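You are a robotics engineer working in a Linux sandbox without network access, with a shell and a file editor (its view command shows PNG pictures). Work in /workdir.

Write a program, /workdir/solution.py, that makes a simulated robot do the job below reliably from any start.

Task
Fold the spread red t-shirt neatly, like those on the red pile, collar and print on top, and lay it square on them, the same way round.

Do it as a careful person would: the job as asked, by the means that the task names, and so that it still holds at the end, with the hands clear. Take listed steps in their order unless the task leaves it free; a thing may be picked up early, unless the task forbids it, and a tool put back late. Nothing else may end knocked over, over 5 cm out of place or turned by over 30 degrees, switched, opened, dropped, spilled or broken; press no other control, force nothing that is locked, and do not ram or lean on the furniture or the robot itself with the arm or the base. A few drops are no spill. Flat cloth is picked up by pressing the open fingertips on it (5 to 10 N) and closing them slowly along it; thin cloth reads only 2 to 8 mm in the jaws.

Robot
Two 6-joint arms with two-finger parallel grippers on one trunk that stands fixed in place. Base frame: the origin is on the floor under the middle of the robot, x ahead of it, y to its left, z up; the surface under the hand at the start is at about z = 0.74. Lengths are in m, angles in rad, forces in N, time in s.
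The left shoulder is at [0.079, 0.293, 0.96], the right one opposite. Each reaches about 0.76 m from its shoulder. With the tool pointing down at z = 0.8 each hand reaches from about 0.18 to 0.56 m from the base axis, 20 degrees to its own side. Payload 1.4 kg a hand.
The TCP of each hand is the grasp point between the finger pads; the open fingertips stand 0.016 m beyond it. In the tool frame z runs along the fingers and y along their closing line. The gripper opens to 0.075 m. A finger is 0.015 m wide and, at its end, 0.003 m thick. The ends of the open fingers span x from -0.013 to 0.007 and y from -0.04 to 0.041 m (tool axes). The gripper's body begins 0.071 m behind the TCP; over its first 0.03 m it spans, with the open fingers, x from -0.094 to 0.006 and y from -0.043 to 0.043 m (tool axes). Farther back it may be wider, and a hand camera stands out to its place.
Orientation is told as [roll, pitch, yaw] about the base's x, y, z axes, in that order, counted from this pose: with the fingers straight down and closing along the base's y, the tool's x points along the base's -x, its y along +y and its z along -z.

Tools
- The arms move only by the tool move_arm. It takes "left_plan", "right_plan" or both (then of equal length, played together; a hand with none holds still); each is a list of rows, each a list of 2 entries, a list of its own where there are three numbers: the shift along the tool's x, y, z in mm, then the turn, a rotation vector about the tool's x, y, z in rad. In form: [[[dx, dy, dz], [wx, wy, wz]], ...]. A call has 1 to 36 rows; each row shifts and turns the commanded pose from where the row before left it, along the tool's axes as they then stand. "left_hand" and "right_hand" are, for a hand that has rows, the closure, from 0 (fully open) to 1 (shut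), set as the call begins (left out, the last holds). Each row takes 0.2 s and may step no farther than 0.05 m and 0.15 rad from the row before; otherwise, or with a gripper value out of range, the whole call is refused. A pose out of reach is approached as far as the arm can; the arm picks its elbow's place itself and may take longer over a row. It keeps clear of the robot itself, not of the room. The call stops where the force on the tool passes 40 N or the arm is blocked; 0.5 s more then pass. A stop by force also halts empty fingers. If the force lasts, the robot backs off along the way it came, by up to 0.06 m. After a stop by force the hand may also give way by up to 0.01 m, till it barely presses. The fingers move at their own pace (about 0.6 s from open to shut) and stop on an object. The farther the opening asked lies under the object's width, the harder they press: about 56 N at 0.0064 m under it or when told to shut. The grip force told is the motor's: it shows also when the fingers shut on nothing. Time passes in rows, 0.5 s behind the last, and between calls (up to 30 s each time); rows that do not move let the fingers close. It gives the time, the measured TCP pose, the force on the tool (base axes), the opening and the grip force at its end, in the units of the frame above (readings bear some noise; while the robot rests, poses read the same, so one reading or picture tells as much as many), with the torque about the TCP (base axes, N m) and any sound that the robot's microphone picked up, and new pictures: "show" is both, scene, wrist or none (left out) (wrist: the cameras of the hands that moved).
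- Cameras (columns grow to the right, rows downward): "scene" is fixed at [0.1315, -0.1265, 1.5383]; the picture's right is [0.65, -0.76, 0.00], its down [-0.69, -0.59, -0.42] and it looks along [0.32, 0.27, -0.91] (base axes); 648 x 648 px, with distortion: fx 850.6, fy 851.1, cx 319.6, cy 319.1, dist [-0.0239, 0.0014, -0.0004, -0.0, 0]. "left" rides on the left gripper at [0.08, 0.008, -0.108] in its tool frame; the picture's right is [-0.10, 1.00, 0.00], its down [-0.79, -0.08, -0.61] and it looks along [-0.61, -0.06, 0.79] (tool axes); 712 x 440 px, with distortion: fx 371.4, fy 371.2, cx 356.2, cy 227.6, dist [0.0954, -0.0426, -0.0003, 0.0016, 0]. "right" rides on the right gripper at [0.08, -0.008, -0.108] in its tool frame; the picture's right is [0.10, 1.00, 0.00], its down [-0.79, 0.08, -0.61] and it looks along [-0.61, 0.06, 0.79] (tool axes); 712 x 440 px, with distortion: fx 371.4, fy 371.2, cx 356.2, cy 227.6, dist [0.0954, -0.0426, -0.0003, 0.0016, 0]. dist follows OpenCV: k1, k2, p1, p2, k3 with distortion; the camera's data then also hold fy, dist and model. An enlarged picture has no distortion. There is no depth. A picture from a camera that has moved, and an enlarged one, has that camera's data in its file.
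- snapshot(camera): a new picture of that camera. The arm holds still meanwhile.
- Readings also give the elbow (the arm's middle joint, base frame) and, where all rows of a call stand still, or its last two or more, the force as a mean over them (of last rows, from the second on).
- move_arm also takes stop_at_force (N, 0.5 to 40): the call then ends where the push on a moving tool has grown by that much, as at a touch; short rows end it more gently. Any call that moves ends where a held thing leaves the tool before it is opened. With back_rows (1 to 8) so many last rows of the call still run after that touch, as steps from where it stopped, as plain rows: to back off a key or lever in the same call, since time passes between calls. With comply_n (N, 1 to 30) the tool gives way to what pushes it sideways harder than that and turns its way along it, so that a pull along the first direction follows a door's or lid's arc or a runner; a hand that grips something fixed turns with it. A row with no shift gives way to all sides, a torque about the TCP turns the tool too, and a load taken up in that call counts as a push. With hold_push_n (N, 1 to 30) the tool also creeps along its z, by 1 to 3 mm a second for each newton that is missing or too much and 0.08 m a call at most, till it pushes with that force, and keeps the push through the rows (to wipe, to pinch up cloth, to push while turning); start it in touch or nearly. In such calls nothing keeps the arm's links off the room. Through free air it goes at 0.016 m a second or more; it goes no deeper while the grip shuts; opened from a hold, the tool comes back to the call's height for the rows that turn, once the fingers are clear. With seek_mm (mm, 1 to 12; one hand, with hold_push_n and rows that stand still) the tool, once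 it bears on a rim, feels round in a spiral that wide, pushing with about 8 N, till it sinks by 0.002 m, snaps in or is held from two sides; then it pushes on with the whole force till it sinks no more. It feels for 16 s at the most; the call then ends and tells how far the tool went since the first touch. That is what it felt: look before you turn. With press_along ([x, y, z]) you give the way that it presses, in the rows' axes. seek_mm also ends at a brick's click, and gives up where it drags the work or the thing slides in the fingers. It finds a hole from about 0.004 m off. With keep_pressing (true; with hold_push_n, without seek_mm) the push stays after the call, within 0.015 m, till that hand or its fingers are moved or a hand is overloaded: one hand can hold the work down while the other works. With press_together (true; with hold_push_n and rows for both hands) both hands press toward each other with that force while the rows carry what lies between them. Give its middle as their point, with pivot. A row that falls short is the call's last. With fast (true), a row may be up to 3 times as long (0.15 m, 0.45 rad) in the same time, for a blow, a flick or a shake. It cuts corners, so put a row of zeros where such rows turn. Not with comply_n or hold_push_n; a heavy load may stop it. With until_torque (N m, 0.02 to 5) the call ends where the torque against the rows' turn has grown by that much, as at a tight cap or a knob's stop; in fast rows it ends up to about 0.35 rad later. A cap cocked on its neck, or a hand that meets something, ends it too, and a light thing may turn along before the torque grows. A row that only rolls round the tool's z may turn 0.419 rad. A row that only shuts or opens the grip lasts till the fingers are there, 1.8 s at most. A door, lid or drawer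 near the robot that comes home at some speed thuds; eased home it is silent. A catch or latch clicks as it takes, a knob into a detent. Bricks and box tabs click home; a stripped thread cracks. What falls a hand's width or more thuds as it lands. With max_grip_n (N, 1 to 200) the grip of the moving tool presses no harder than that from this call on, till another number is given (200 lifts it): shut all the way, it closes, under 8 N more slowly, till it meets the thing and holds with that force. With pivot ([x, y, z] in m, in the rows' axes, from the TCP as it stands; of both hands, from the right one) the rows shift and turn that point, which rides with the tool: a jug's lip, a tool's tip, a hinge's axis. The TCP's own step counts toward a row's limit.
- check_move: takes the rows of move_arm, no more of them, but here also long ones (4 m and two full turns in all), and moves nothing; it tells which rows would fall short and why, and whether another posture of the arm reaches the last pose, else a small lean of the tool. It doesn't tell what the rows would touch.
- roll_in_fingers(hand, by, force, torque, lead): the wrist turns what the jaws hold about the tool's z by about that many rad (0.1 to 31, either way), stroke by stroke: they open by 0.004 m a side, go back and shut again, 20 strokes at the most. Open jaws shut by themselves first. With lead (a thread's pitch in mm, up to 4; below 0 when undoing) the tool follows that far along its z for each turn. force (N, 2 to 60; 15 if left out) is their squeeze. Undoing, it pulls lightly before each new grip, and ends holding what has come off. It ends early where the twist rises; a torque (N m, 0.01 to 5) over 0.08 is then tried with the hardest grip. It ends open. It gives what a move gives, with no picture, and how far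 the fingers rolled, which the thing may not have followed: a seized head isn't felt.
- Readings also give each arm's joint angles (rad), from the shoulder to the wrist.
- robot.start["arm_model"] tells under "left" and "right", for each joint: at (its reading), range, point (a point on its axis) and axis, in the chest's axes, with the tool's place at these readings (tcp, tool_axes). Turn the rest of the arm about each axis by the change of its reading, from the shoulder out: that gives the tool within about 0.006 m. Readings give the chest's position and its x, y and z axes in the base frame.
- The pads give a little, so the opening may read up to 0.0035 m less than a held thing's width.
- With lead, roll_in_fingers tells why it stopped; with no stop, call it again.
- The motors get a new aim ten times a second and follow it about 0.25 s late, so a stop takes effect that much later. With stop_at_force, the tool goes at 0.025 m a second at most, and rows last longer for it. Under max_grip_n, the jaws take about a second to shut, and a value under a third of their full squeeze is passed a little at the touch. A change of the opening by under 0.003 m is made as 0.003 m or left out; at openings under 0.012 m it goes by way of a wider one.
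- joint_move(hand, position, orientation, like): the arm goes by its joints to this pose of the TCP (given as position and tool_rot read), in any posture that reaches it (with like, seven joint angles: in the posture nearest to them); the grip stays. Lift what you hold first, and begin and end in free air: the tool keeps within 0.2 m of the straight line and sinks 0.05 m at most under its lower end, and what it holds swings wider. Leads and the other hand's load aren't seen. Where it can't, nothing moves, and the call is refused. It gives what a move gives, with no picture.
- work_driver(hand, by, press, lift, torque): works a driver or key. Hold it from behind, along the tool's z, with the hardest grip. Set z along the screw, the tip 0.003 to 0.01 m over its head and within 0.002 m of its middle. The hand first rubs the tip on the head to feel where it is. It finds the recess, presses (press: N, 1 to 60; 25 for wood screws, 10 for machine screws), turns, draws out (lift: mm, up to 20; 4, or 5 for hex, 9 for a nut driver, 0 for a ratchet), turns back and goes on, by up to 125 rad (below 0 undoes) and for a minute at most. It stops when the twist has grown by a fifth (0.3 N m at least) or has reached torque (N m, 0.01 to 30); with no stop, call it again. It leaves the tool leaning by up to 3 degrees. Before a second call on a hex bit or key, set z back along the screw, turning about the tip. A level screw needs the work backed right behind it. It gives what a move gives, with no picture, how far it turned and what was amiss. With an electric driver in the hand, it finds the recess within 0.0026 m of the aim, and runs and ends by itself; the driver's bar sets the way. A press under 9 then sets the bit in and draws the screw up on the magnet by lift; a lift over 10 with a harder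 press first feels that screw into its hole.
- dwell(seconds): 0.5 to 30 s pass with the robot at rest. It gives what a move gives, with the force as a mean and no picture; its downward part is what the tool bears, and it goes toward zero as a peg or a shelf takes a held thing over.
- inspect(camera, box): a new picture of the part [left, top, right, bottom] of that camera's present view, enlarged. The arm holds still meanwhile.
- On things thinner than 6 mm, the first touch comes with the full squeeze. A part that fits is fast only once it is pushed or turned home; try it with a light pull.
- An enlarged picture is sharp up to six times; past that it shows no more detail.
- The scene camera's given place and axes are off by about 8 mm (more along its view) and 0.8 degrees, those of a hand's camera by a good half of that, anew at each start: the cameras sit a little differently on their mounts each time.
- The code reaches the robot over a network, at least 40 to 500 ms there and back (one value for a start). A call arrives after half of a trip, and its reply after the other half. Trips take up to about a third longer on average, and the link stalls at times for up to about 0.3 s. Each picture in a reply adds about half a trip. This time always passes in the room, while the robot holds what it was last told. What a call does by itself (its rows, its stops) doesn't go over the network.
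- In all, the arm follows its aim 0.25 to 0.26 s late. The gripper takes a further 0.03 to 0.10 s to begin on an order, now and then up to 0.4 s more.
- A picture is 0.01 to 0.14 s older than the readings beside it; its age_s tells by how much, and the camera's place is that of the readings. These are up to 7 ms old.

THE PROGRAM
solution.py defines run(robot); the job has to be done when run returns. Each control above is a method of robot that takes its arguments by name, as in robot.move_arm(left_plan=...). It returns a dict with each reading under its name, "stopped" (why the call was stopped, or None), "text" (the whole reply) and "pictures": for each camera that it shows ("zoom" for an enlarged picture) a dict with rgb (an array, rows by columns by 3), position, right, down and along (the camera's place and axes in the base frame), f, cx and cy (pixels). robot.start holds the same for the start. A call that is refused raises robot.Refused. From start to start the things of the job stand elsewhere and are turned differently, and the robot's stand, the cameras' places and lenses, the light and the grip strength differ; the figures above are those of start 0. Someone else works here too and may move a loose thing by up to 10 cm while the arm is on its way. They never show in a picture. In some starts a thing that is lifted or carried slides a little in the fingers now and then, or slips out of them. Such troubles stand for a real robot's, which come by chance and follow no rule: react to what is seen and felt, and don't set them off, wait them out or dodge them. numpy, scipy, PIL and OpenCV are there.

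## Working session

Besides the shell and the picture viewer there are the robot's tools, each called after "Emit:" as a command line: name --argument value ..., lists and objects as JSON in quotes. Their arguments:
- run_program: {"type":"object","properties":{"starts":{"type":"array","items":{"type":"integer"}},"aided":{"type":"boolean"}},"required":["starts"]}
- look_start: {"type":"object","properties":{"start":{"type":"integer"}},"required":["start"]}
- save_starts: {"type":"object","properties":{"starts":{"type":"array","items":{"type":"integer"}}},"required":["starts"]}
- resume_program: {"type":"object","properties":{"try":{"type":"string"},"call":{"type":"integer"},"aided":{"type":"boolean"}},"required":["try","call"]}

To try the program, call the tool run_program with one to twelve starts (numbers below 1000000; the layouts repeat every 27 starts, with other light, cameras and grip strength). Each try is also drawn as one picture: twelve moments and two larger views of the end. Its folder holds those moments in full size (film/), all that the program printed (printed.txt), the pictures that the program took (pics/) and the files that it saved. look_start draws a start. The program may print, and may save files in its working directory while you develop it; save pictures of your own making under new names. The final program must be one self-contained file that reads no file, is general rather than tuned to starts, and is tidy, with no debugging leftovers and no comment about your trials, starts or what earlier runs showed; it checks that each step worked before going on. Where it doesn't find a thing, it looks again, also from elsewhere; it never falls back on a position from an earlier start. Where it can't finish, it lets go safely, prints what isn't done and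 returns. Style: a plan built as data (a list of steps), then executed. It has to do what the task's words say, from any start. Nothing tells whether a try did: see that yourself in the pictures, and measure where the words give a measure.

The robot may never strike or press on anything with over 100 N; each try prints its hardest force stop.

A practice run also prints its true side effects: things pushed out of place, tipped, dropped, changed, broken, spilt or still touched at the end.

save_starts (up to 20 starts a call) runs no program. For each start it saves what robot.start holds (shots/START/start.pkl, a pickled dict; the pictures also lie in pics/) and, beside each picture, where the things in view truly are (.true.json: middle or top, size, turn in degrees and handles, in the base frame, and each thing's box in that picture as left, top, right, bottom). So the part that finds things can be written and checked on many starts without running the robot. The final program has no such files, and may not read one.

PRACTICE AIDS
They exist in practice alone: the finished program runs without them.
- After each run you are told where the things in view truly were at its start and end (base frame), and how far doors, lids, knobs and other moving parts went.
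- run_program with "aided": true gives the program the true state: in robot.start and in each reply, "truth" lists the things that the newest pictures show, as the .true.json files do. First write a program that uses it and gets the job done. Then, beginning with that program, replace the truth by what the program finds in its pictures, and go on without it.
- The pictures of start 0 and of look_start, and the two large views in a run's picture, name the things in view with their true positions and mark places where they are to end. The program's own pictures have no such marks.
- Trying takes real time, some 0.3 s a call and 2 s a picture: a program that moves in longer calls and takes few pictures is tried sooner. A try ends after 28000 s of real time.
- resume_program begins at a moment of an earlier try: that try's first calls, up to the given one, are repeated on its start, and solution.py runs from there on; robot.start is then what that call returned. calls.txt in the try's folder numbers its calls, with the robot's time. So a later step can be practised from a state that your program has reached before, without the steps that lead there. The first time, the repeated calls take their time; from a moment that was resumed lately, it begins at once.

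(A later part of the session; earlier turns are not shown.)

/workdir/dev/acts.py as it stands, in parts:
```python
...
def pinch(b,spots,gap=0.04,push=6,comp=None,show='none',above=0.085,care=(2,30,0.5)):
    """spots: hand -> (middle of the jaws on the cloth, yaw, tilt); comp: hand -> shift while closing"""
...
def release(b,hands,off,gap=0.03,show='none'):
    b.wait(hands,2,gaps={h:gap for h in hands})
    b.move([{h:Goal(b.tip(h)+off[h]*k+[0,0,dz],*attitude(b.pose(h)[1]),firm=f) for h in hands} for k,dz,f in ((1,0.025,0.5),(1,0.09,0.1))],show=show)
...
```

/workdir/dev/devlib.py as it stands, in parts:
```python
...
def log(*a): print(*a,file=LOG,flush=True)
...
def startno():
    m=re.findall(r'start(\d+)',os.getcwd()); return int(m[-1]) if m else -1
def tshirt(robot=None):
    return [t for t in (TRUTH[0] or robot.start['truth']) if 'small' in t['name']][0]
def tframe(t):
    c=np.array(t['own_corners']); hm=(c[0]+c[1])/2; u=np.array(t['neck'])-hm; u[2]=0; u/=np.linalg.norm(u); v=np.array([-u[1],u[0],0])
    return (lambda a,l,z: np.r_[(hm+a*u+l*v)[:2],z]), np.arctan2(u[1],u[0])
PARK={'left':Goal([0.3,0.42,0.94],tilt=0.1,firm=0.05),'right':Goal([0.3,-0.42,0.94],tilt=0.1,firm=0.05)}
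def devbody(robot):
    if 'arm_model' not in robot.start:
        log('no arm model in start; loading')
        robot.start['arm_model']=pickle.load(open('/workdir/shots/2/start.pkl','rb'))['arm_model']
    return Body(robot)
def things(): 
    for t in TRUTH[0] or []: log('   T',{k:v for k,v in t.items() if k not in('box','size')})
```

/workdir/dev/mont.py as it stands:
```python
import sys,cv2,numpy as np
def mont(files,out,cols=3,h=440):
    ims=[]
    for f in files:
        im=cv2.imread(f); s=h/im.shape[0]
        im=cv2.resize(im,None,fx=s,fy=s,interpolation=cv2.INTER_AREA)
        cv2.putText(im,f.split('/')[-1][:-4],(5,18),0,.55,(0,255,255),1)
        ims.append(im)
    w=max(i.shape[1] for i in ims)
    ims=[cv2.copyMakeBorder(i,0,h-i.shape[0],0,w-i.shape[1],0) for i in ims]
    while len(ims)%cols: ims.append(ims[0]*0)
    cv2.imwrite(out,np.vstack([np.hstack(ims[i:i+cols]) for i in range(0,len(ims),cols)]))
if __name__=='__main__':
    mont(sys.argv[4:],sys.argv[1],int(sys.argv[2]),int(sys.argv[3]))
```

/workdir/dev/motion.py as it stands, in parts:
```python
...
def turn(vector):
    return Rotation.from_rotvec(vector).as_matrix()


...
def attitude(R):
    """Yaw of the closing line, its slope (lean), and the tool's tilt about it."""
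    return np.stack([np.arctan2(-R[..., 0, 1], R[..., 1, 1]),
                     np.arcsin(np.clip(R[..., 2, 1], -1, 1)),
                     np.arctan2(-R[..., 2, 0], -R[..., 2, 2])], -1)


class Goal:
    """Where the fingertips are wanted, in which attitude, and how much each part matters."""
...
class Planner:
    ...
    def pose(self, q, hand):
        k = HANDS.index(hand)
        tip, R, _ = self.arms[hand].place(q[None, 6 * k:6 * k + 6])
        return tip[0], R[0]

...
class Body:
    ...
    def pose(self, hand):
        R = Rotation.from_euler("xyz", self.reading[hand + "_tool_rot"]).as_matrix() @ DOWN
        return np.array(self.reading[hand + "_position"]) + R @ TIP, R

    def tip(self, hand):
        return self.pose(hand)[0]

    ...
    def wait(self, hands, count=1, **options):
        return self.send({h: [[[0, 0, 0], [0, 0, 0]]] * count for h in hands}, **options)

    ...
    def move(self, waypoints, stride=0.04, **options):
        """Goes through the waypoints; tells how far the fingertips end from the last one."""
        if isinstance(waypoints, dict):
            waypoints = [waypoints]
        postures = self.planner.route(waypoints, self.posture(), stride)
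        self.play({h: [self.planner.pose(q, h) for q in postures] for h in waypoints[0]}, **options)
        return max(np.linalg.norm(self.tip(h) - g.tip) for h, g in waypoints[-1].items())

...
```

View /workdir/runs/011_start245/film.png

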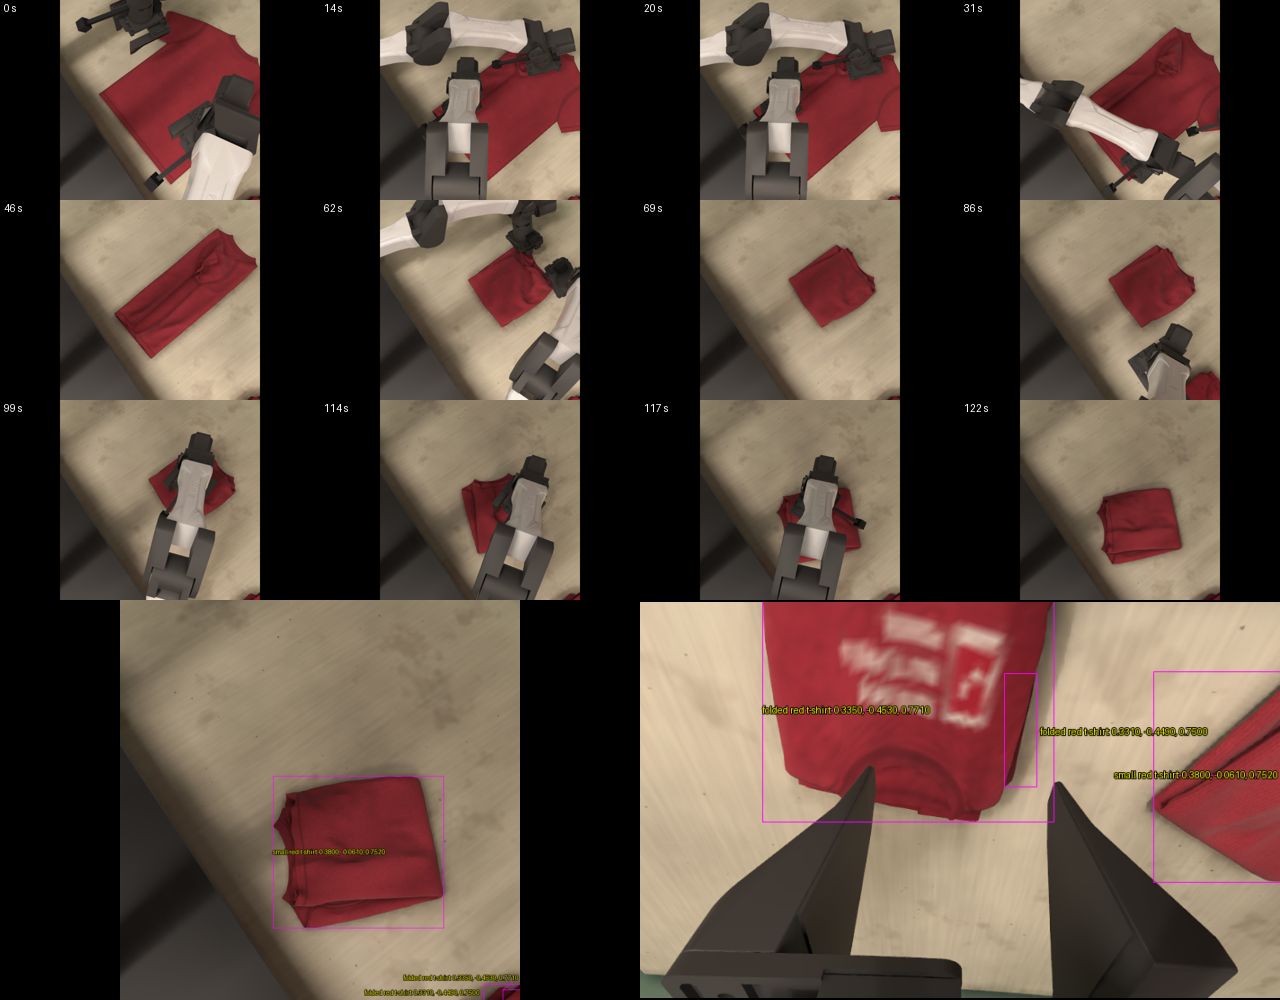

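```bash
cd /workdir && cat > dev/e8.py <<'EOF'
def run(robot):
    b=devbody(robot)
    R=lambda p,yaw,tilt=0,care=(3,10,1),firm=1,lean=0:{'right':Goal(p,yaw,lean,tilt,care=care,firm=firm)}
    op=0.06
    pinch(b,{'right':(np.array([0.475,-0.078+op/2-0.015,0.755]),0,0.1)},gap=op,comp={'right':np.array([0,1,0])*(op-0.02)/2},show='wrist')
    b.move([R([0.44,-0.09,0.765],0),R([0.345,-0.2,0.765],0),R([0.33,-0.27,0.80],0),R([0.33,-0.35,0.84],0)],stride=0.025,show='both')
    b.move([R([0.33,-0.45,0.84],0)],stride=0.025,show='wrist')
    b.move([R([0.33,-0.52,0.82],0),R([0.33,-0.545,0.795],0)],stride=0.025,show='wrist')
    release(b,['right'],{'right':np.array([0,-0.012,0])},gap=0.04)
    b.move(R([0.42,-0.46,0.98],0,0.3,firm=0.1),show='wrist'); things()
EOF
cat dev/motion.py dev/devlib.py dev/acts.py dev/e8.py > solution.py
```

```text
(no output)
```

Emit:
resume_program --try "010_start245" --call 27 --aided true

```text
start 245: the program ran to its end; ended at 90 s after 11 calls; force stops 0; side effects: none; picture: runs/012_start245/film.png
truly, at the start (base frame, m): small red t-shirt middle [0.49, 0.011, 0.742], its own corners (two of the hem, then the upper outer ends) [[0.242, -0.186, 0.742], [0.22, 0.178, 0.743], [0.6, 0.293, 0.743], [0.633, -0.255, 0.743]], the middle of its top edge [0.714, 0.025, 0.742], 100% lying open; folded red t-shirt middle [0.332, -0.461, 0.771], turned -89.0 degrees; folded red t-shirt middle [0.329, -0.458, 0.75], turned -91.0 degrees
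truly, at the end (base frame, m): small red t-shirt middle [0.324, -0.456, 0.794], its own corners (two of the hem, then the upper outer ends) [[0.435, -0.506, 0.794], [0.446, -0.433, 0.786], [0.317, -0.452, 0.797], [0.347, -0.44, 0.808]], the middle of its top edge [0.435, -0.445, 0.783], 26% lying open; folded red t-shirt middle [0.333, -0.464, 0.771], turned -88.0 degrees; folded red t-shirt middle [0.329, -0.458, 0.75], turned -91.0 degrees
```

```bash
cd /workdir; cut -c1-230 runs/012_start245/log.txt | grep -v small; python3 dev/mont.py dev/m.png 3 400 runs/012_start245/pics/0[3-9]*.png
```

```text
#1 [72.4] n=13 {'right_hand': 0.2} r [ 0.4778 -0.066   0.7871] a[ 0.   -0.    0.11] F[-3.6, -1.1, 0.4] gap 0.0598 gf 0.0
#2 [73.2] n=1 {} r [ 0.4773 -0.064   0.7727] a[-0.    0.    0.11] F[2.3, 1.2, 0.4] gap 0.0598 gf 0.1
#3 [74.0] n=1 {} r [ 0.4758 -0.0637  0.7673] a[-0.    0.    0.11] F[-3.5, -1.6, 0.9] gap 0.0598 gf 0.1
#4 [75.9] n=6 {'hold_push_n': 6, 'show': 'wrist'} r [ 0.477  -0.0632  0.7505] a[-0.    0.    0.11] F[-1.0, -0.4, 1.9] gap 0.0598 gf 0.2
#5 [77.9] n=4 {'hold_push_n': 6, 'show': 'wrist', 'right_hand': 1.0} r [ 0.4793 -0.0435  0.7491] a[-0.    0.    0.11] F[-2.1, -2.1, 4.5] gap 0.0068 gf 28.9
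#6 [82.1] n=17 {'show': 'both'} r [ 0.3212 -0.3446  0.8322] a[-0.   -0.   -0.03] F[-0.4, 0.8, -3.7] gap 0.0068 gf 28.0
#7 [83.9] n=5 {'show': 'wrist'} r [ 0.3244 -0.444   0.8377] a[-0.   -0.01 -0.02] F[-3.1, 3.3, -0.3] gap 0.0068 gf 28.5
#8 [85.9] n=6 {'show': 'wrist'} r [ 0.3232 -0.5355  0.7954] a[-0.    0.01 -0.02] F[-4.8, 4.6, 1.8] gap 0.0068 gf 27.9
#9 [87.2] n=2 {'right_hand': 0.47} r [ 0.325  -0.5375  0.7953] a[-0.    0.   -0.02] F[-2.5, 2.6, 0.7] gap 0.0398 gf 0.1
#10 [88.4] n=3 {} r [ 0.3209 -0.5426  0.8769] a[-0.    0.   -0.03] F[-1.1, 0.5, -1.4] gap 0.0398 gf 0.0
#11 [90.1] n=5 {'show': 'wrist'} r [ 0.4153 -0.4585  0.9672] a[-0.   -0.    0.27] F[3.9, -2.0, 0.4] gap 0.0398 gf 0.1
   T {'name': 'folded red t-shirt', 'centre': [0.333, -0.464, 0.771], 'yaw': -88.0, 'tilt': 0, 'foot_top_z': [0.761, 0.781]}
   T {'name': 'folded red t-shirt', 'centre': [0.329, -0.458, 0.75], 'yaw': -91.0, 'tilt': 0, 'foot_top_z': [0.738, 0.762]}
```

View /workdir/dev/m.png

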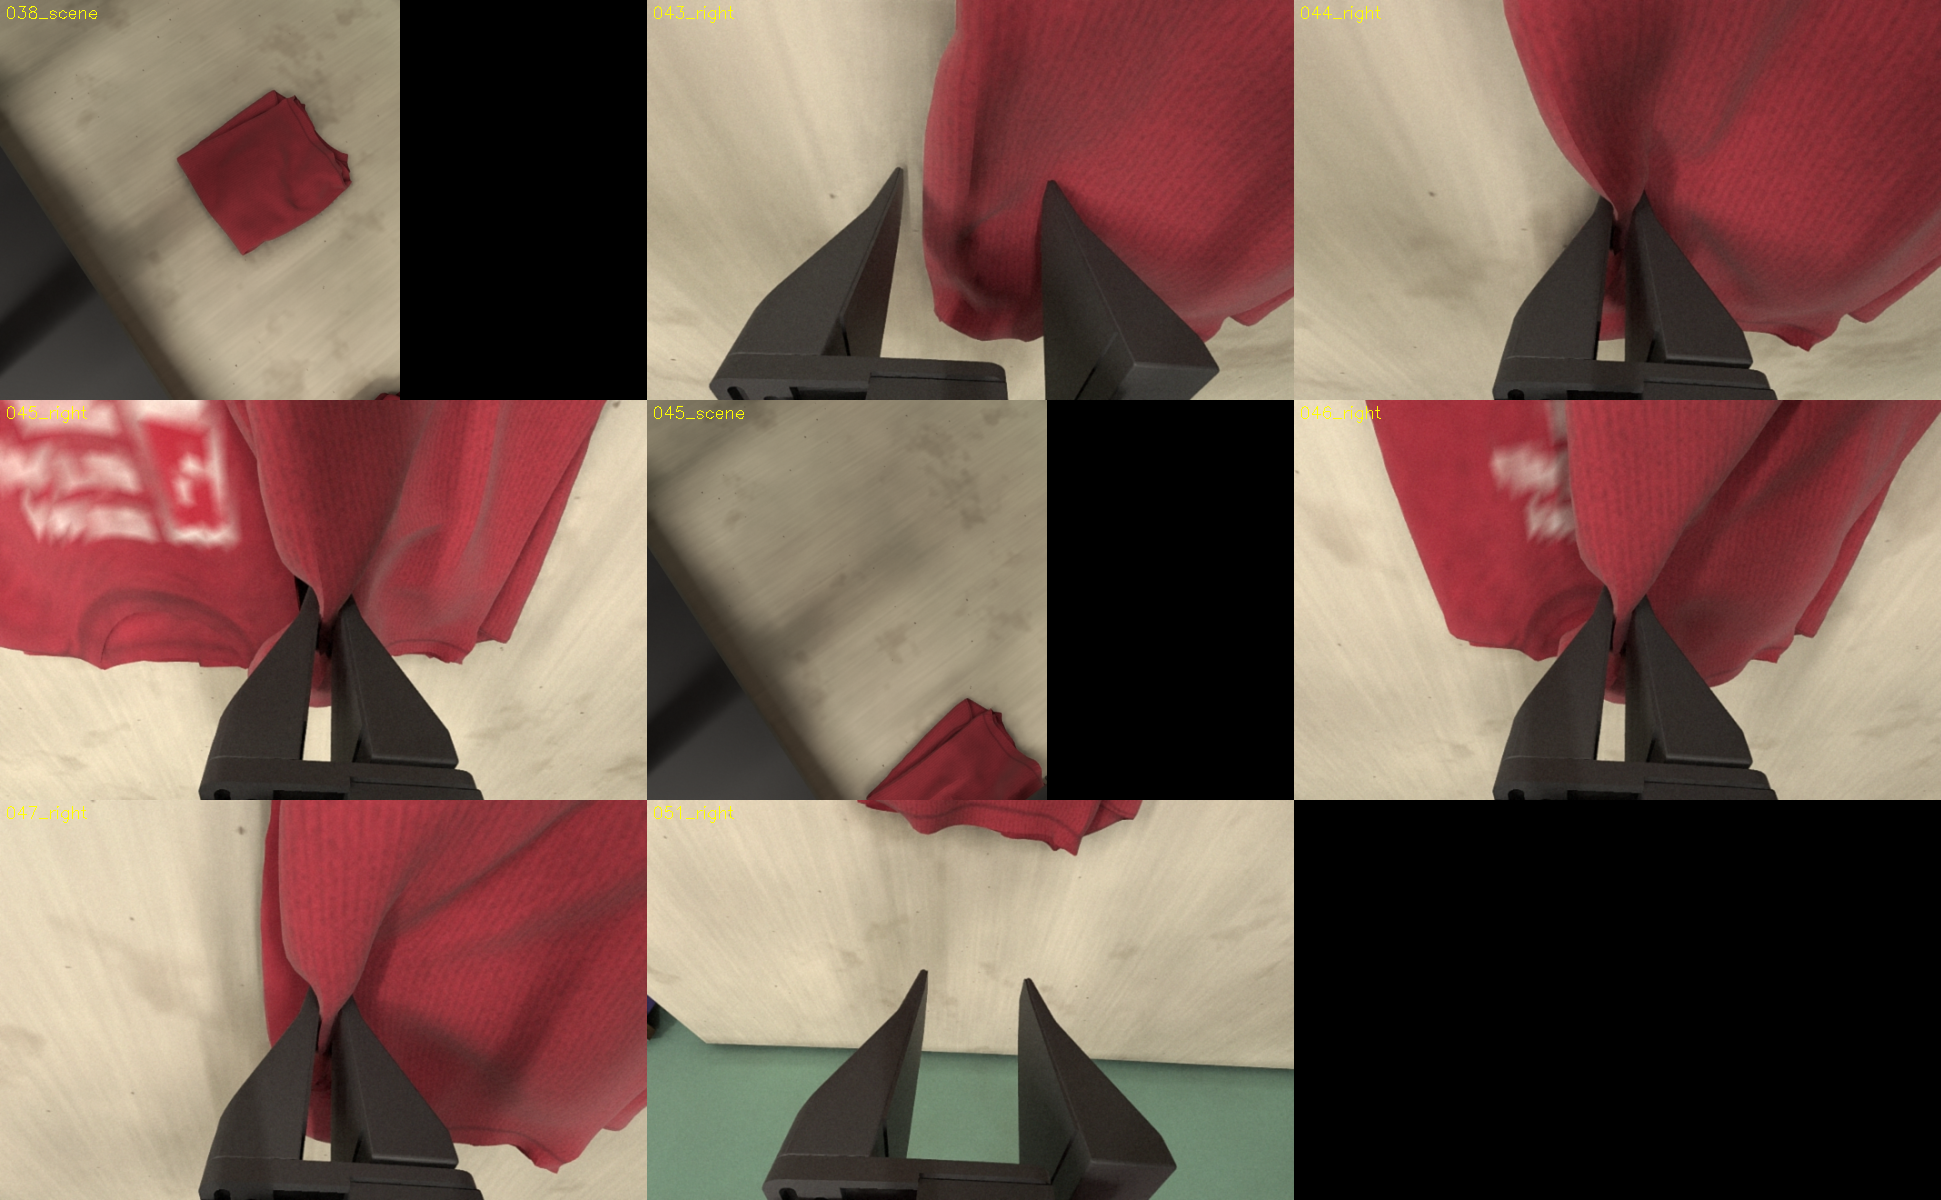

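```bash
cd /workdir && grep small runs/012_start245/log.txt
```

```text
   T {'name': 'small red t-shirt', 'centre': [0.324, -0.456, 0.794], 'corners': [[0.225, -0.549, 0.801], [0.422, -0.542, 0.784], [0.43, -0.343, 0.785], [0.223, -0.358, 0.795]], 'top_z': 0.824, 'own_corners': [[0.435, -0.506, 0.794], [0.446, -0.433, 0.786], [0.317, -0.452, 0.797], [0.347, -0.44, 0.808]], 'lies_open': 0.26, 'neck': [0.435, -0.445, 0.783]}
```

View /workdir/runs/012_start245/film.png

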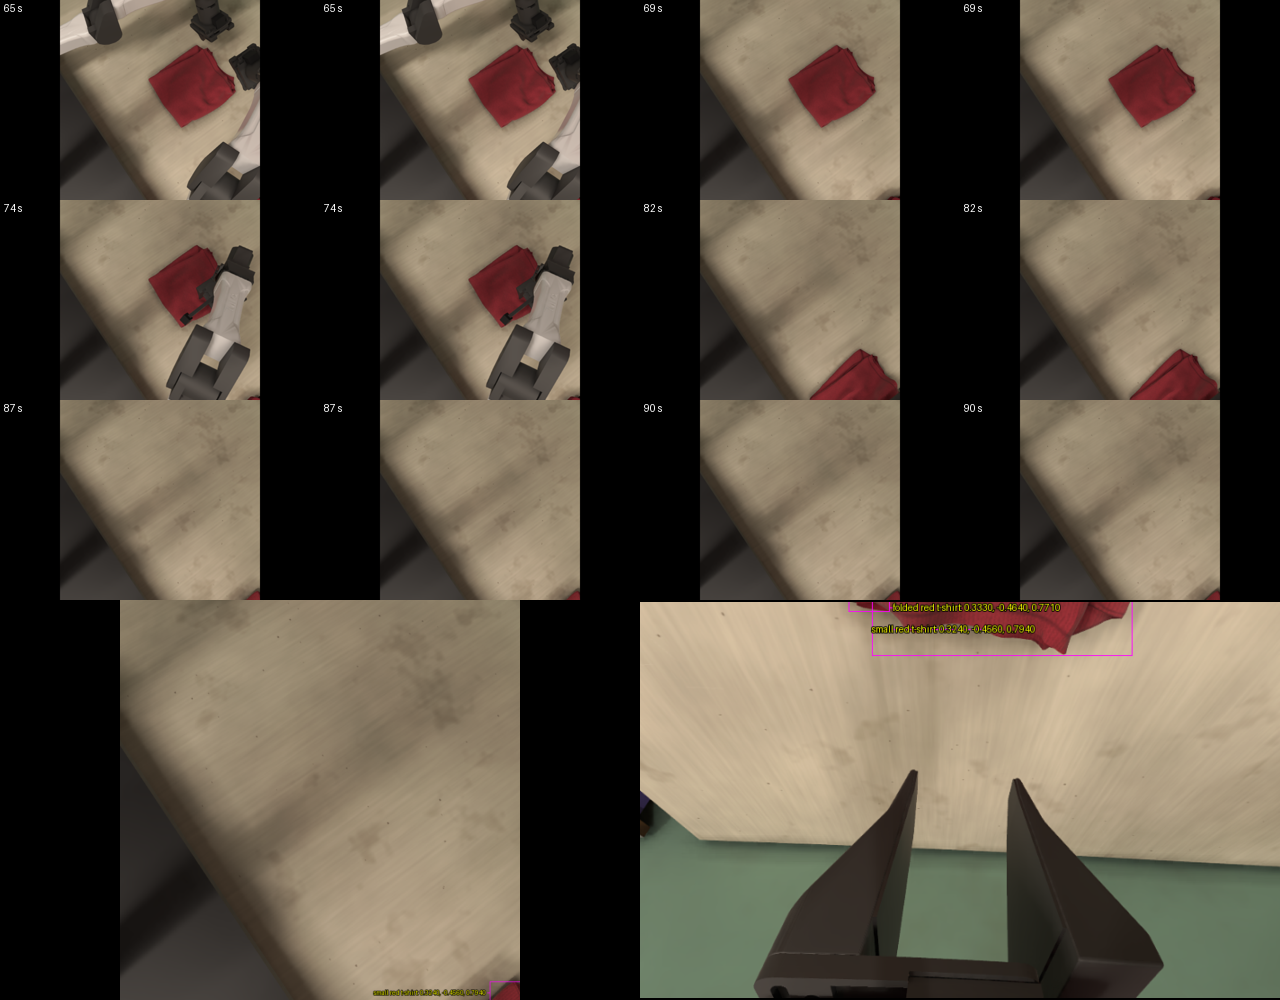

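```bash
cd /workdir && cat >> dev/acts.py <<'EOF'
def rot2(a): return turn([0,0,a])
def slide(b,spots,pivot,target,angle,push=2,gap=0.075,spread=0.0,stride=0.02,show='none',z=0.744):
    """spots: hand -> (point, yaw). Rigid motion: pivot -> target, turned by angle."""
    care=(3,5,0.3)
    G=lambda dz,firm=1:{h:Goal(np.r_[p[:2],z+dz],yaw,care=care,firm=firm) for h,(p,yaw) in spots.items()}
    b.move([G(0.09,0.1),G(0.015)],gaps={h:gap for h in spots})
    b.wait(spots,7,hold_push_n=push)
    at={h:b.tip(h) for h in spots}
    n=max(1,int(abs(angle)/0.3)); way=[]
    for s in np.arange(1,n+1)/n:
        way.append({h:Goal(np.r_[(pivot+s*(target-pivot)+(1+spread*s)*rot2(s*angle)@(at[h]-pivot))[:2],at[h][2]],spots[h][1]+s*angle,care=care) for h in spots})
    b.move(way,stride=stride,hold_push_n=push,show=show)
    log('   wanted',[g.tip for g in way[-1].values()])
    b.move({h:Goal(b.tip(h)+[0,0,0.07],*attitude(b.pose(h)[1]),firm=0.3) for h in spots})
EOF
cat > dev/e9.py <<'EOF'
def run(robot):
    b=devbody(robot); no=startno(); var=(no//27)%12
    P,ang=tframe(tshirt(robot)); c=P(0.255,0,0); V=lambda *a:np.array(a,float)
    q=np.pi/2
    if var==0: p=P(0.2,0.03,0); slide(b,{'left':(p,-1.4)},p,V(0.44,0.06,0),q-ang,push=2)
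    if var==1: p=P(0.2,0.03,0); slide(b,{'left':(p,0.2)},p,V(0.44,0.12,0),-q-ang,push=1)
    if var in(2,3,4):
        r=[0.11,0.08,0.11][var-2]; gap=[0.075,0.075,0.0][var-2]
        slide(b,{'left':(P(0.255+r,r,0),-0.9),'right':(P(0.255-r,-r,0),-0.7)},c,V(0.46,0.08,0),q-ang,push=2,gap=gap,spread=0.03)
    if var==5:
        r=0.11; slide(b,{'left':(P(0.255-r,r,0),0.7),'right':(P(0.255+r,-r,0),0.9)},c,V(0.46,0.08,0),-q-ang,push=1,spread=0.03)
    if var==6: p=P(0.22,-0.1,0); slide(b,{'right':(p,1.2)},p,p+V(0,-0.08,0),0,push=2); p=p+V(0,-0.08+0.15,0);  slide(b,{'left':(p,-1.2)},p,p+V(0,0.2,0),0,push=2)
    if var==7: p=P(0.2,0,0); slide(b,{'left':(p,-0.3)},p,p+V(0.06,0.15,0),0,push=1)
    if var==8: slide(b,{'left':(P(0.25,0.13,0),0),'right':(P(0.25,-0.13,0),0)},c,c+V(0.05,0.15,0),0.3,push=2,spread=0.02)
    b.move(PARK,show='scene'); things()
EOF
cat dev/motion.py dev/devlib.py dev/acts.py dev/e9.py > solution.py; python3 dev/mock.py 2 29 56 83 110 137 164 191 218 2>&1 | grep -v " T " | cut -c1-220
```

```text
== start 2
#1 [3.4] n=14 {'left_hand': 0.0} l [0.4286 0.0382 0.7588] a[-1.4  -0.    0.03] F[0, 0, 0] gap 0.075 gf 0.1
#2 [5.4] n=7 {'hold_push_n': 2} l [0.4286 0.0382 0.7588] a[-1.4  -0.    0.03] F[0, 0, 0] gap 0.075 gf 0.1
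#3 [9.0] n=15 {'hold_push_n': 2} l [0.4397 0.0597 0.7588] a[ 0.11  0.   -0.02] F[0, 0, 0] gap 0.075 gf 0.1
   wanted [array([0.4397, 0.0597, 0.7588])]
#4 [10.0] n=2 {} l [0.4397 0.0598 0.8288] a[ 0.11 -0.   -0.02] F[0, 0, 0] gap 0.075 gf 0.1
#5 [12.8] n=11 {'show': 'scene'} l [0.3  0.42 0.94] a[0.  0.  0.1] F[0, 0, 0] gap 0.075 gf 0.1 | r [ 0.3  -0.42  0.94] a[-0.  -0.   0.1] F[0, 0, 0] gap 0.075 gf 0.0
== start 29
#1 [2.0] n=7 {'left_hand': 0.0} l [0.4286 0.0382 0.7588] a[ 0.2   0.   -0.01] F[0, 0, 0] gap 0.075 gf 0.1
#2 [4.0] n=7 {'hold_push_n': 1} l [0.4286 0.0382 0.7588] a[ 0.2   0.   -0.01] F[0, 0, 0] gap 0.075 gf 0.1
#3 [7.6] n=15 {'hold_push_n': 1} l [0.4403 0.1202 0.7588] a[-1.43 -0.   -0.04] F[0, 0, 0] gap 0.075 gf 0.1
   wanted [array([0.4403, 0.1202, 0.7588])]
#4 [8.6] n=2 {} l [0.4403 0.1202 0.8288] a[-1.43  0.   -0.03] F[0, 0, 0] gap 0.075 gf 0.1
#5 [11.6] n=12 {'show': 'scene'} l [0.3  0.42 0.94] a[-0.   0.   0.1] F[0, 0, 0] gap 0.075 gf 0.1 | r [ 0.3  -0.42  0.94] a[-0.  -0.   0.1] F[0, 0, 0] gap 0.075 gf 0.0
== start 56
#1 [2.6] n=10 {'left_hand': 0.0, 'right_hand': 0.0} l [0.5884 0.128  0.7588] a[-0.9   0.    0.31] F[0, 0, 0] gap 0.075 gf 0.1 | r [ 0.3823 -0.1048  0.7591] a[-0.7   0.   -0.02] F[0, 0, 0] gap 0.075 gf 0.0
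#2 [4.6] n=7 {'hold_push_n': 2} l [0.5884 0.128  0.7588] a[-0.9   0.    0.31] F[0, 0, 0] gap 0.075 gf 0.1 | r [ 0.3823 -0.1048  0.7591] a[-0.7   0.   -0.02] F[0, 0, 0] gap 0.075 gf 0.0
#3 [8.6] n=17 {'hold_push_n': 2} l [0.3464 0.1929 0.7589] a[ 0.61  0.   -0.05] F[0, 0, 0] gap 0.075 gf 0.1 | r [ 0.573  -0.0333  0.7591] a[ 0.81 -0.    0.38] F[0, 0, 0] gap 0.075 gf 0.0
   wanted [array([0.3463, 0.193 , 0.7588]), array([ 0.573 , -0.0333,  0.7591])]
#4 [9.6] n=2 {} l [0.3464 0.1929 0.8289] a[ 0.61 -0.   -0.05] F[0, 0, 0] gap 0.075 gf 0.1 | r [ 0.573  -0.0333  0.8291] a[ 0.81 -0.02  0.42] F[0, 0, 0] gap 0.075 gf 0.0
#5 [12.8] n=13 {'show': 'scene'} l [0.3  0.42 0.94] a[0.  0.  0.1] F[0, 0, 0] gap 0.075 gf 0.1 | r [ 0.3  -0.42  0.94] a[-0.  -0.   0.1] F[0, 0, 0] gap 0.075 gf 0.0
== start 83
#1 [2.6] n=10 {'left_hand': 0.0, 'right_hand': 0.0} l [0.5603 0.0963 0.7588] a[-0.9   0.    0.23] F[0, 0, 0] gap 0.075 gf 0.1 | r [ 0.4104 -0.073   0.7591] a[-0.7   0.   -0.02] F[0, 0, 0] gap 0.075 gf 0.0
#2 [4.6] n=7 {'hold_push_n': 2} l [0.5603 0.0963 0.7588] a[-0.9   0.    0.23] F[0, 0, 0] gap 0.075 gf 0.1 | r [ 0.4104 -0.073   0.7591] a[-0.7   0.   -0.02] F[0, 0, 0] gap 0.075 gf 0.0
#3 [8.2] n=15 {'hold_push_n': 2} l [0.3773 0.162  0.7589] a[ 0.61  0.   -0.05] F[0, 0, 0] gap 0.075 gf 0.1 | r [ 0.5421 -0.0024  0.7591] a[ 0.81 -0.    0.33] F[0, 0, 0] gap 0.075 gf 0.0
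   wanted [array([0.3772, 0.1621, 0.7588]), array([ 0.5421, -0.0024,  0.7591])]
#4 [9.2] n=2 {} l [0.3773 0.162  0.8289] a[ 0.61 -0.   -0.05] F[0, 0, 0] gap 0.075 gf 0.1 | r [ 0.542  -0.0024  0.8291] a[ 0.81 -0.01  0.38] F[0, 0, 0] gap 0.075 gf 0.0
#5 [12.4] n=13 {'show': 'scene'} l [0.3  0.42 0.94] a[0.  0.  0.1] F[0, 0, 0] gap 0.075 gf 0.1 | r [ 0.3  -0.42  0.94] a[-0.  -0.   0.1] F[0, 0, 0] gap 0.075 gf 0.0
== start 110
#1 [2.6] n=10 {'left_hand': 1.0, 'right_hand': 1.0} l [0.5884 0.128  0.7588] a[-0.9   0.    0.31] F[0, 0, 0] gap 0.003 gf 0.1 | r [ 0.3823 -0.1048  0.7591] a[-0.7   0.   -0.02] F[0, 0, 0] gap 0.003 gf 0.0
#2 [4.6] n=7 {'hold_push_n': 2} l [0.5884 0.128  0.7588] a[-0.9   0.    0.31] F[0, 0, 0] gap 0.003 gf 0.1 | r [ 0.3823 -0.1048  0.7591] a[-0.7   0.   -0.02] F[0, 0, 0] gap 0.003 gf 0.0
#3 [8.6] n=17 {'hold_push_n': 2} l [0.3464 0.1929 0.7589] a[ 0.61  0.   -0.05] F[0, 0, 0] gap 0.003 gf 0.1 | r [ 0.573  -0.0333  0.7591] a[ 0.81 -0.    0.38] F[0, 0, 0] gap 0.003 gf 0.0
   wanted [array([0.3463, 0.193 , 0.7588]), array([ 0.573 , -0.0333,  0.7591])]
#4 [9.6] n=2 {} l [0.3464 0.1929 0.8289] a[ 0.61 -0.   -0.05] F[0, 0, 0] gap 0.003 gf 0.1 | r [ 0.573  -0.0333  0.8291] a[ 0.81 -0.02  0.42] F[0, 0, 0] gap 0.003 gf 0.0
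#5 [12.8] n=13 {'show': 'scene'} l [0.3  0.42 0.94] a[0.  0.  0.1] F[0, 0, 0] gap 0.003 gf 0.1 | r [ 0.3  -0.42  0.94] a[-0.  -0.   0.1] F[0, 0, 0] gap 0.003 gf 0.0
== start 137
#1 [2.8] n=11 {'left_hand': 0.0, 'right_hand': 0.0} l [0.3689 0.1147 0.7589] a[ 0.7   0.   -0.02] F[0, 0, 0] gap 0.075 gf 0.1 | r [ 0.6019 -0.0913  0.7592] a[ 0.9  -0.    0.41] F[0, 0, 0] gap 0.075 gf 0.0
#2 [4.8] n=7 {'hold_push_n': 1} l [0.3689 0.1147 0.7589] a[ 0.7   0.   -0.02] F[0, 0, 0] gap 0.075 gf 0.1 | r [ 0.6019 -0.0913  0.7592] a[ 0.9  -0.    0.41] F[0, 0, 0] gap 0.075 gf 0.0
#3 [9.4] n=20 {'hold_push_n': 1} l [0.5734 0.1936 0.7589] a[-0.93  0.    0.17] F[0, 0, 0] gap 0.075 gf 0.1 | r [ 0.3474 -0.0333  0.7592] a[-0.73 -0.   -0.03] F[0, 0, 0] gap 0.075 gf 0.0
   wanted [array([0.5736, 0.1936, 0.7589]), array([ 0.3473, -0.0333,  0.7592])]
#4 [10.4] n=2 {} l [0.5735 0.1936 0.8289] a[-0.93  0.03  0.2 ] F[0, 0, 0] gap 0.075 gf 0.1 | r [ 0.3474 -0.0333  0.8292] a[-0.73  0.   -0.03] F[0, 0, 0] gap 0.075 gf 0.0
#5 [13.2] n=11 {'show': 'scene'} l [0.3002 0.42   0.9402] a[0.  0.  0.1] F[0, 0, 0] gap 0.075 gf 0.1 | r [ 0.3    -0.4199  0.94  ] a[-0.  -0.   0.1] F[0, 0, 0] gap 0.075 gf 0.0
== start 164
#1 [3.0] n=12 {'right_hand': 0.0} r [ 0.4566 -0.0902  0.7591] a[ 1.2  -0.   -0.01] F[0, 0, 0] gap 0.075 gf 0.0
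#2 [5.0] n=7 {'hold_push_n': 2} r [ 0.4566 -0.0902  0.7591] a[ 1.2  -0.   -0.01] F[0, 0, 0] gap 0.075 gf 0.0
#3 [6.4] n=4 {'hold_push_n': 2} r [ 0.4566 -0.1702  0.7591] a[ 1.2   0.   -0.05] F[0, 0, 0] gap 0.075 gf 0.0
   wanted [array([ 0.4566, -0.1702,  0.7591])]
#4 [7.4] n=2 {} r [ 0.4566 -0.1702  0.8291] a[ 1.2  -0.   -0.05] F[0, 0, 0] gap 0.075 gf 0.0
#5 [11.2] n=16 {'left_hand': 0.0} l [ 0.4566 -0.0206  0.759 ] a[-1.2   0.    0.54] F[0, 0, 0] gap 0.075 gf 0.1
#6 [13.2] n=7 {'hold_push_n': 2} l [ 0.4566 -0.0206  0.759 ] a[-1.2   0.    0.54] F[0, 0, 0] gap 0.075 gf 0.1
#7 [15.8] n=10 {'hold_push_n': 2} l [0.4566 0.1794 0.759 ] a[-1.2   0.    0.04] F[0, 0, 0] gap 0.075 gf 0.1
   wanted [array([0.4566, 0.1794, 0.759 ])]
#8 [16.8] n=2 {} l [0.4566 0.1794 0.829 ] a[-1.2   0.    0.04] F[0, 0, 0] gap 0.075 gf 0.1
#9 [19.6] n=11 {'show': 'scene'} l [0.3  0.42 0.94] a[-0.   0.   0.1] F[0, 0, 0] gap 0.075 gf 0.1 | r [ 0.3  -0.42  0.94] a[ 0.  -0.   0.1] F[0, 0, 0] gap 0.075 gf 0.0
== start 191
#1 [2.0] n=7 {'left_hand': 0.0} l [0.4303 0.0083 0.7588] a[-0.3   0.    0.09] F[0, 0, 0] gap 0.075 gf 0.1
#2 [4.0] n=7 {'hold_push_n': 1} l [0.4303 0.0083 0.7588] a[-0.3   0.    0.09] F[0, 0, 0] gap 0.075 gf 0.1
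#3 [6.4] n=9 {'hold_push_n': 1} l [0.4904 0.1582 0.7588] a[-0.3   0.    0.03] F[0, 0, 0] gap 0.075 gf 0.1
   wanted [array([0.4903, 0.1583, 0.7588])]
#4 [7.4] n=2 {} l [0.4904 0.1583 0.8288] a[-0.3   0.    0.03] F[0, 0, 0] gap 0.075 gf 0.1
#5 [9.8] n=9 {'show': 'scene'} l [0.3  0.42 0.94] a[0.  0.  0.1] F[0, 0, 0] gap 0.075 gf 0.1 | r [ 0.3  -0.42  0.94] a[-0.  -0.   0.1] F[0, 0, 0] gap 0.075 gf 0.0
== start 218
#1 [2.0] n=7 {'left_hand': 0.0, 'right_hand': 0.0} l [0.4724 0.141  0.7589] a[0. 0. 0.] F[0, 0, 0] gap 0.075 gf 0.1 | r [ 0.4883 -0.1183  0.7591] a[0.   0.   0.03] F[0, 0, 0] gap 0.075 gf 0.0
#2 [4.0] n=7 {'hold_push_n': 2} l [0.4724 0.141  0.7589] a[0. 0. 0.] F[0, 0, 0] gap 0.075 gf 0.1 | r [ 0.4883 -0.1183  0.7591] a[0.   0.   0.03] F[0, 0, 0] gap 0.075 gf 0.0
#3 [6.4] n=9 {'hold_push_n': 2} l [0.4837 0.2838 0.7589] a[ 0.3   0.   -0.02] F[0, 0, 0] gap 0.075 gf 0.1 | r [0.5774 0.0358 0.7591] a[0.3  0.   0.53] F[0, 0, 0] gap 0.075 gf 0.0
   wanted [array([0.4837, 0.2838, 0.7589]), array([0.5773, 0.0358, 0.7591])]
#4 [7.4] n=2 {} l [0.4837 0.2838 0.8289] a[ 0.3  -0.   -0.02] F[0, 0, 0] gap 0.075 gf 0.1 | r [0.5773 0.0358 0.8291] a[0.3  0.01 0.57] F[0, 0, 0] gap 0.075 gf 0.0
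#5 [10.8] n=14 {'show': 'scene'} l [0.3  0.42 0.94] a[0.  0.  0.1] F[0, 0, 0] gap 0.075 gf 0.1 | r [ 0.3    -0.42    0.9399] a[-0.  -0.   0.1] F[0, 0, 0] gap 0.075 gf 0.0
```

Emit:
run_program --starts '[2,29,56,83,110,137,164,191,218]' --aided true

```text
start 2: the program ran to its end; ended at 13 s after 5 calls; force stops 0; side effects: none; picture: runs/013_start2/film.png
truly, at the start (base frame, m): small red t-shirt middle [0.49, 0.011, 0.742], its own corners (two of the hem, then the upper outer ends) [[0.242, -0.186, 0.742], [0.22, 0.178, 0.743], [0.6, 0.293, 0.743], [0.633, -0.255, 0.743]], the middle of its top edge [0.714, 0.025, 0.742], 100% lying open; folded red t-shirt middle [0.332, -0.461, 0.771], turned -89.0 degrees; folded red t-shirt middle [0.329, -0.458, 0.75], turned -91.0 degrees
truly, at the end (base frame, m): small red t-shirt middle [0.477, 0.04, 0.746], its own corners (two of the hem, then the upper outer ends) [[0.264, -0.138, 0.743], [0.248, 0.126, 0.743], [0.549, 0.297, 0.742], [0.631, -0.178, 0.746]], the middle of its top edge [0.662, 0.111, 0.742], 77% lying open; folded red t-shirt middle [0.332, -0.461, 0.771], turned -89.0 degrees; folded red t-shirt middle [0.329, -0.458, 0.75], turned -91.0 degrees

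start 29: the program ran to its end; ended at 12 s after 5 calls; force stops 0; side effects: none; picture: runs/013_start29/film.png
truly, at the start (base frame, m): small red t-shirt middle [0.49, 0.011, 0.742], its own corners (two of the hem, then the upper outer ends) [[0.242, -0.186, 0.742], [0.22, 0.178, 0.743], [0.6, 0.293, 0.743], [0.633, -0.255, 0.743]], the middle of its top edge [0.714, 0.025, 0.742], 100% lying open; folded red t-shirt middle [0.332, -0.461, 0.771], turned -89.0 degrees; folded red t-shirt middle [0.329, -0.458, 0.75], turned -91.0 degrees
truly, at the end (base frame, m): small red t-shirt middle [0.487, 0.028, 0.742], its own corners (two of the hem, then the upper outer ends) [[0.23, -0.143, 0.742], [0.249, 0.217, 0.742], [0.601, 0.293, 0.741], [0.604, -0.244, 0.743]], the middle of its top edge [0.704, 0.025, 0.742], 99% lying open; folded red t-shirt middle [0.332, -0.461, 0.771], turned -89.0 degrees; folded red t-shirt middle [0.329, -0.458, 0.75], turned -91.0 degrees

start 56: the program ran to its end; ended at 14 s after 5 calls; force stops 0; side effects: none; picture: runs/013_start56/film.png
truly, at the start (base frame, m): small red t-shirt middle [0.49, 0.011, 0.742], its own corners (two of the hem, then the upper outer ends) [[0.242, -0.186, 0.742], [0.22, 0.178, 0.743], [0.6, 0.293, 0.743], [0.633, -0.255, 0.743]], the middle of its top edge [0.714, 0.025, 0.742], 100% lying open; folded red t-shirt middle [0.332, -0.461, 0.771], turned -89.0 degrees; folded red t-shirt middle [0.329, -0.458, 0.75], turned -91.0 degrees
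truly, at the end (base frame, m): small red t-shirt middle [0.481, 0.08, 0.742], its own corners (two of the hem, then the upper outer ends) [[0.627, -0.195, 0.742], [0.266, -0.15, 0.742], [0.228, 0.246, 0.742], [0.769, 0.156, 0.742]], the middle of its top edge [0.514, 0.297, 0.742], 100% lying open; folded red t-shirt middle [0.332, -0.461, 0.771], turned -89.0 degrees; folded red t-shirt middle [0.329, -0.458, 0.75], turned -91.0 degrees

start 83: the program ran to its end; ended at 13 s after 5 calls; force stops 0; side effects: none; picture: runs/013_start83/film.png
truly, at the start (base frame, m): small red t-shirt middle [0.49, 0.011, 0.742], its own corners (two of the hem, then the upper outer ends) [[0.242, -0.186, 0.742], [0.22, 0.178, 0.743], [0.6, 0.293, 0.743], [0.633, -0.255, 0.743]], the middle of its top edge [0.714, 0.025, 0.742], 100% lying open; folded red t-shirt middle [0.332, -0.461, 0.771], turned -89.0 degrees; folded red t-shirt middle [0.329, -0.458, 0.75], turned -91.0 degrees
truly, at the end (base frame, m): small red t-shirt middle [0.477, 0.066, 0.745], its own corners (two of the hem, then the upper outer ends) [[0.61, -0.198, 0.742], [0.254, -0.118, 0.742], [0.27, 0.28, 0.742], [0.73, 0.025, 0.741]], the middle of its top edge [0.542, 0.247, 0.742], 89% lying open; folded red t-shirt middle [0.332, -0.461, 0.771], turned -89.0 degrees; folded red t-shirt middle [0.329, -0.458, 0.75], turned -91.0 degrees

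start 110: the program ran to its end; ended at 15 s after 5 calls; force stops 0; side effects: none; picture: runs/013_start110/film.png
truly, at the start (base frame, m): small red t-shirt middle [0.49, 0.011, 0.742], its own corners (two of the hem, then the upper outer ends) [[0.242, -0.186, 0.742], [0.22, 0.178, 0.743], [0.6, 0.293, 0.743], [0.633, -0.255, 0.743]], the middle of its top edge [0.714, 0.025, 0.742], 100% lying open; folded red t-shirt middle [0.332, -0.461, 0.771], turned -89.0 degrees; folded red t-shirt middle [0.329, -0.458, 0.75], turned -91.0 degrees
truly, at the end (base frame, m): small red t-shirt middle [0.469, 0.078, 0.742], its own corners (two of the hem, then the upper outer ends) [[0.614, -0.201, 0.742], [0.255, -0.148, 0.742], [0.217, 0.241, 0.742], [0.756, 0.163, 0.741]], the middle of its top edge [0.498, 0.296, 0.742], 100% lying open; folded red t-shirt middle [0.332, -0.461, 0.771], turned -89.0 degrees; folded red t-shirt middle [0.329, -0.458, 0.75], turned -91.0 degrees

start 137: the program ran to its end; ended at 14 s after 5 calls; force stops 0; side effects: none; picture: runs/013_start137/film.png
truly, at the start (base frame, m): small red t-shirt middle [0.49, 0.011, 0.742], its own corners (two of the hem, then the upper outer ends) [[0.242, -0.186, 0.742], [0.22, 0.178, 0.743], [0.6, 0.293, 0.743], [0.633, -0.255, 0.743]], the middle of its top edge [0.714, 0.025, 0.742], 100% lying open; folded red t-shirt middle [0.332, -0.461, 0.771], turned -89.0 degrees; folded red t-shirt middle [0.329, -0.458, 0.75], turned -91.0 degrees
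truly, at the end (base frame, m): small red t-shirt middle [0.42, 0.056, 0.746], its own corners (two of the hem, then the upper outer ends) [[0.148, 0.047, 0.742], [0.369, 0.337, 0.742], [0.714, 0.118, 0.742], [0.233, -0.116, 0.743]], the middle of its top edge [0.52, -0.098, 0.742], 86% lying open; folded red t-shirt middle [0.332, -0.461, 0.771], turned -89.0 degrees; folded red t-shirt middle [0.329, -0.458, 0.75], turned -91.0 degrees

start 164: the program ran to its end; ended at 20 s after 9 calls; force stops 0; side effects: none; picture: runs/013_start164/film.png
truly, at the start (base frame, m): small red t-shirt middle [0.49, 0.011, 0.742], its own corners (two of the hem, then the upper outer ends) [[0.242, -0.186, 0.742], [0.22, 0.178, 0.743], [0.6, 0.293, 0.743], [0.633, -0.255, 0.743]], the middle of its top edge [0.714, 0.025, 0.742], 100% lying open; folded red t-shirt middle [0.332, -0.461, 0.771], turned -89.0 degrees; folded red t-shirt middle [0.329, -0.458, 0.75], turned -91.0 degrees
truly, at the end (base frame, m): small red t-shirt middle [0.478, 0.1, 0.743], its own corners (two of the hem, then the upper outer ends) [[0.222, -0.054, 0.742], [0.231, 0.265, 0.742], [0.624, 0.35, 0.741], [0.564, -0.176, 0.742]], the middle of its top edge [0.698, 0.083, 0.742], 96% lying open; folded red t-shirt middle [0.332, -0.461, 0.771], turned -89.0 degrees; folded red t-shirt middle [0.329, -0.458, 0.75], turned -91.0 degrees

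start 191: the program ran to its end; ended at 11 s after 5 calls; force stops 0; side effects: none; picture: runs/013_start191/film.png
truly, at the start (base frame, m): small red t-shirt middle [0.49, 0.011, 0.742], its own corners (two of the hem, then the upper outer ends) [[0.242, -0.186, 0.742], [0.22, 0.178, 0.743], [0.6, 0.293, 0.743], [0.633, -0.255, 0.743]], the middle of its top edge [0.714, 0.025, 0.742], 100% lying open; folded red t-shirt middle [0.332, -0.461, 0.771], turned -89.0 degrees; folded red t-shirt middle [0.329, -0.458, 0.75], turned -91.0 degrees
truly, at the end (base frame, m): small red t-shirt middle [0.512, 0.085, 0.743], its own corners (two of the hem, then the upper outer ends) [[0.268, -0.091, 0.742], [0.259, 0.265, 0.742], [0.649, 0.351, 0.741], [0.611, -0.194, 0.742]], the middle of its top edge [0.73, 0.072, 0.742], 100% lying open; folded red t-shirt middle [0.332, -0.461, 0.771], turned -89.0 degrees; folded red t-shirt middle [0.329, -0.458, 0.75], turned -91.0 degrees

start 218: the program ran to its end; ended at 14 s after 5 calls; force stops 0; side effects: none; picture: runs/013_start218/film.png
truly, at the start (base frame, m): small red t-shirt middle [0.49, 0.011, 0.742], its own corners (two of the hem, then the upper outer ends) [[0.242, -0.186, 0.742], [0.22, 0.178, 0.743], [0.6, 0.293, 0.743], [0.633, -0.255, 0.743]], the middle of its top edge [0.714, 0.025, 0.742], 100% lying open; folded red t-shirt middle [0.332, -0.461, 0.771], turned -89.0 degrees; folded red t-shirt middle [0.329, -0.458, 0.75], turned -91.0 degrees
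truly, at the end (base frame, m): small red t-shirt middle [0.528, 0.111, 0.744], its own corners (two of the hem, then the upper outer ends) [[0.381, -0.138, 0.742], [0.236, 0.197, 0.742], [0.588, 0.397, 0.741], [0.632, -0.127, 0.742]], the middle of its top edge [0.728, 0.144, 0.742], 91% lying open; folded red t-shirt middle [0.332, -0.461, 0.771], turned -89.0 degrees; folded red t-shirt middle [0.329, -0.458, 0.75], turned -91.0 degrees
```

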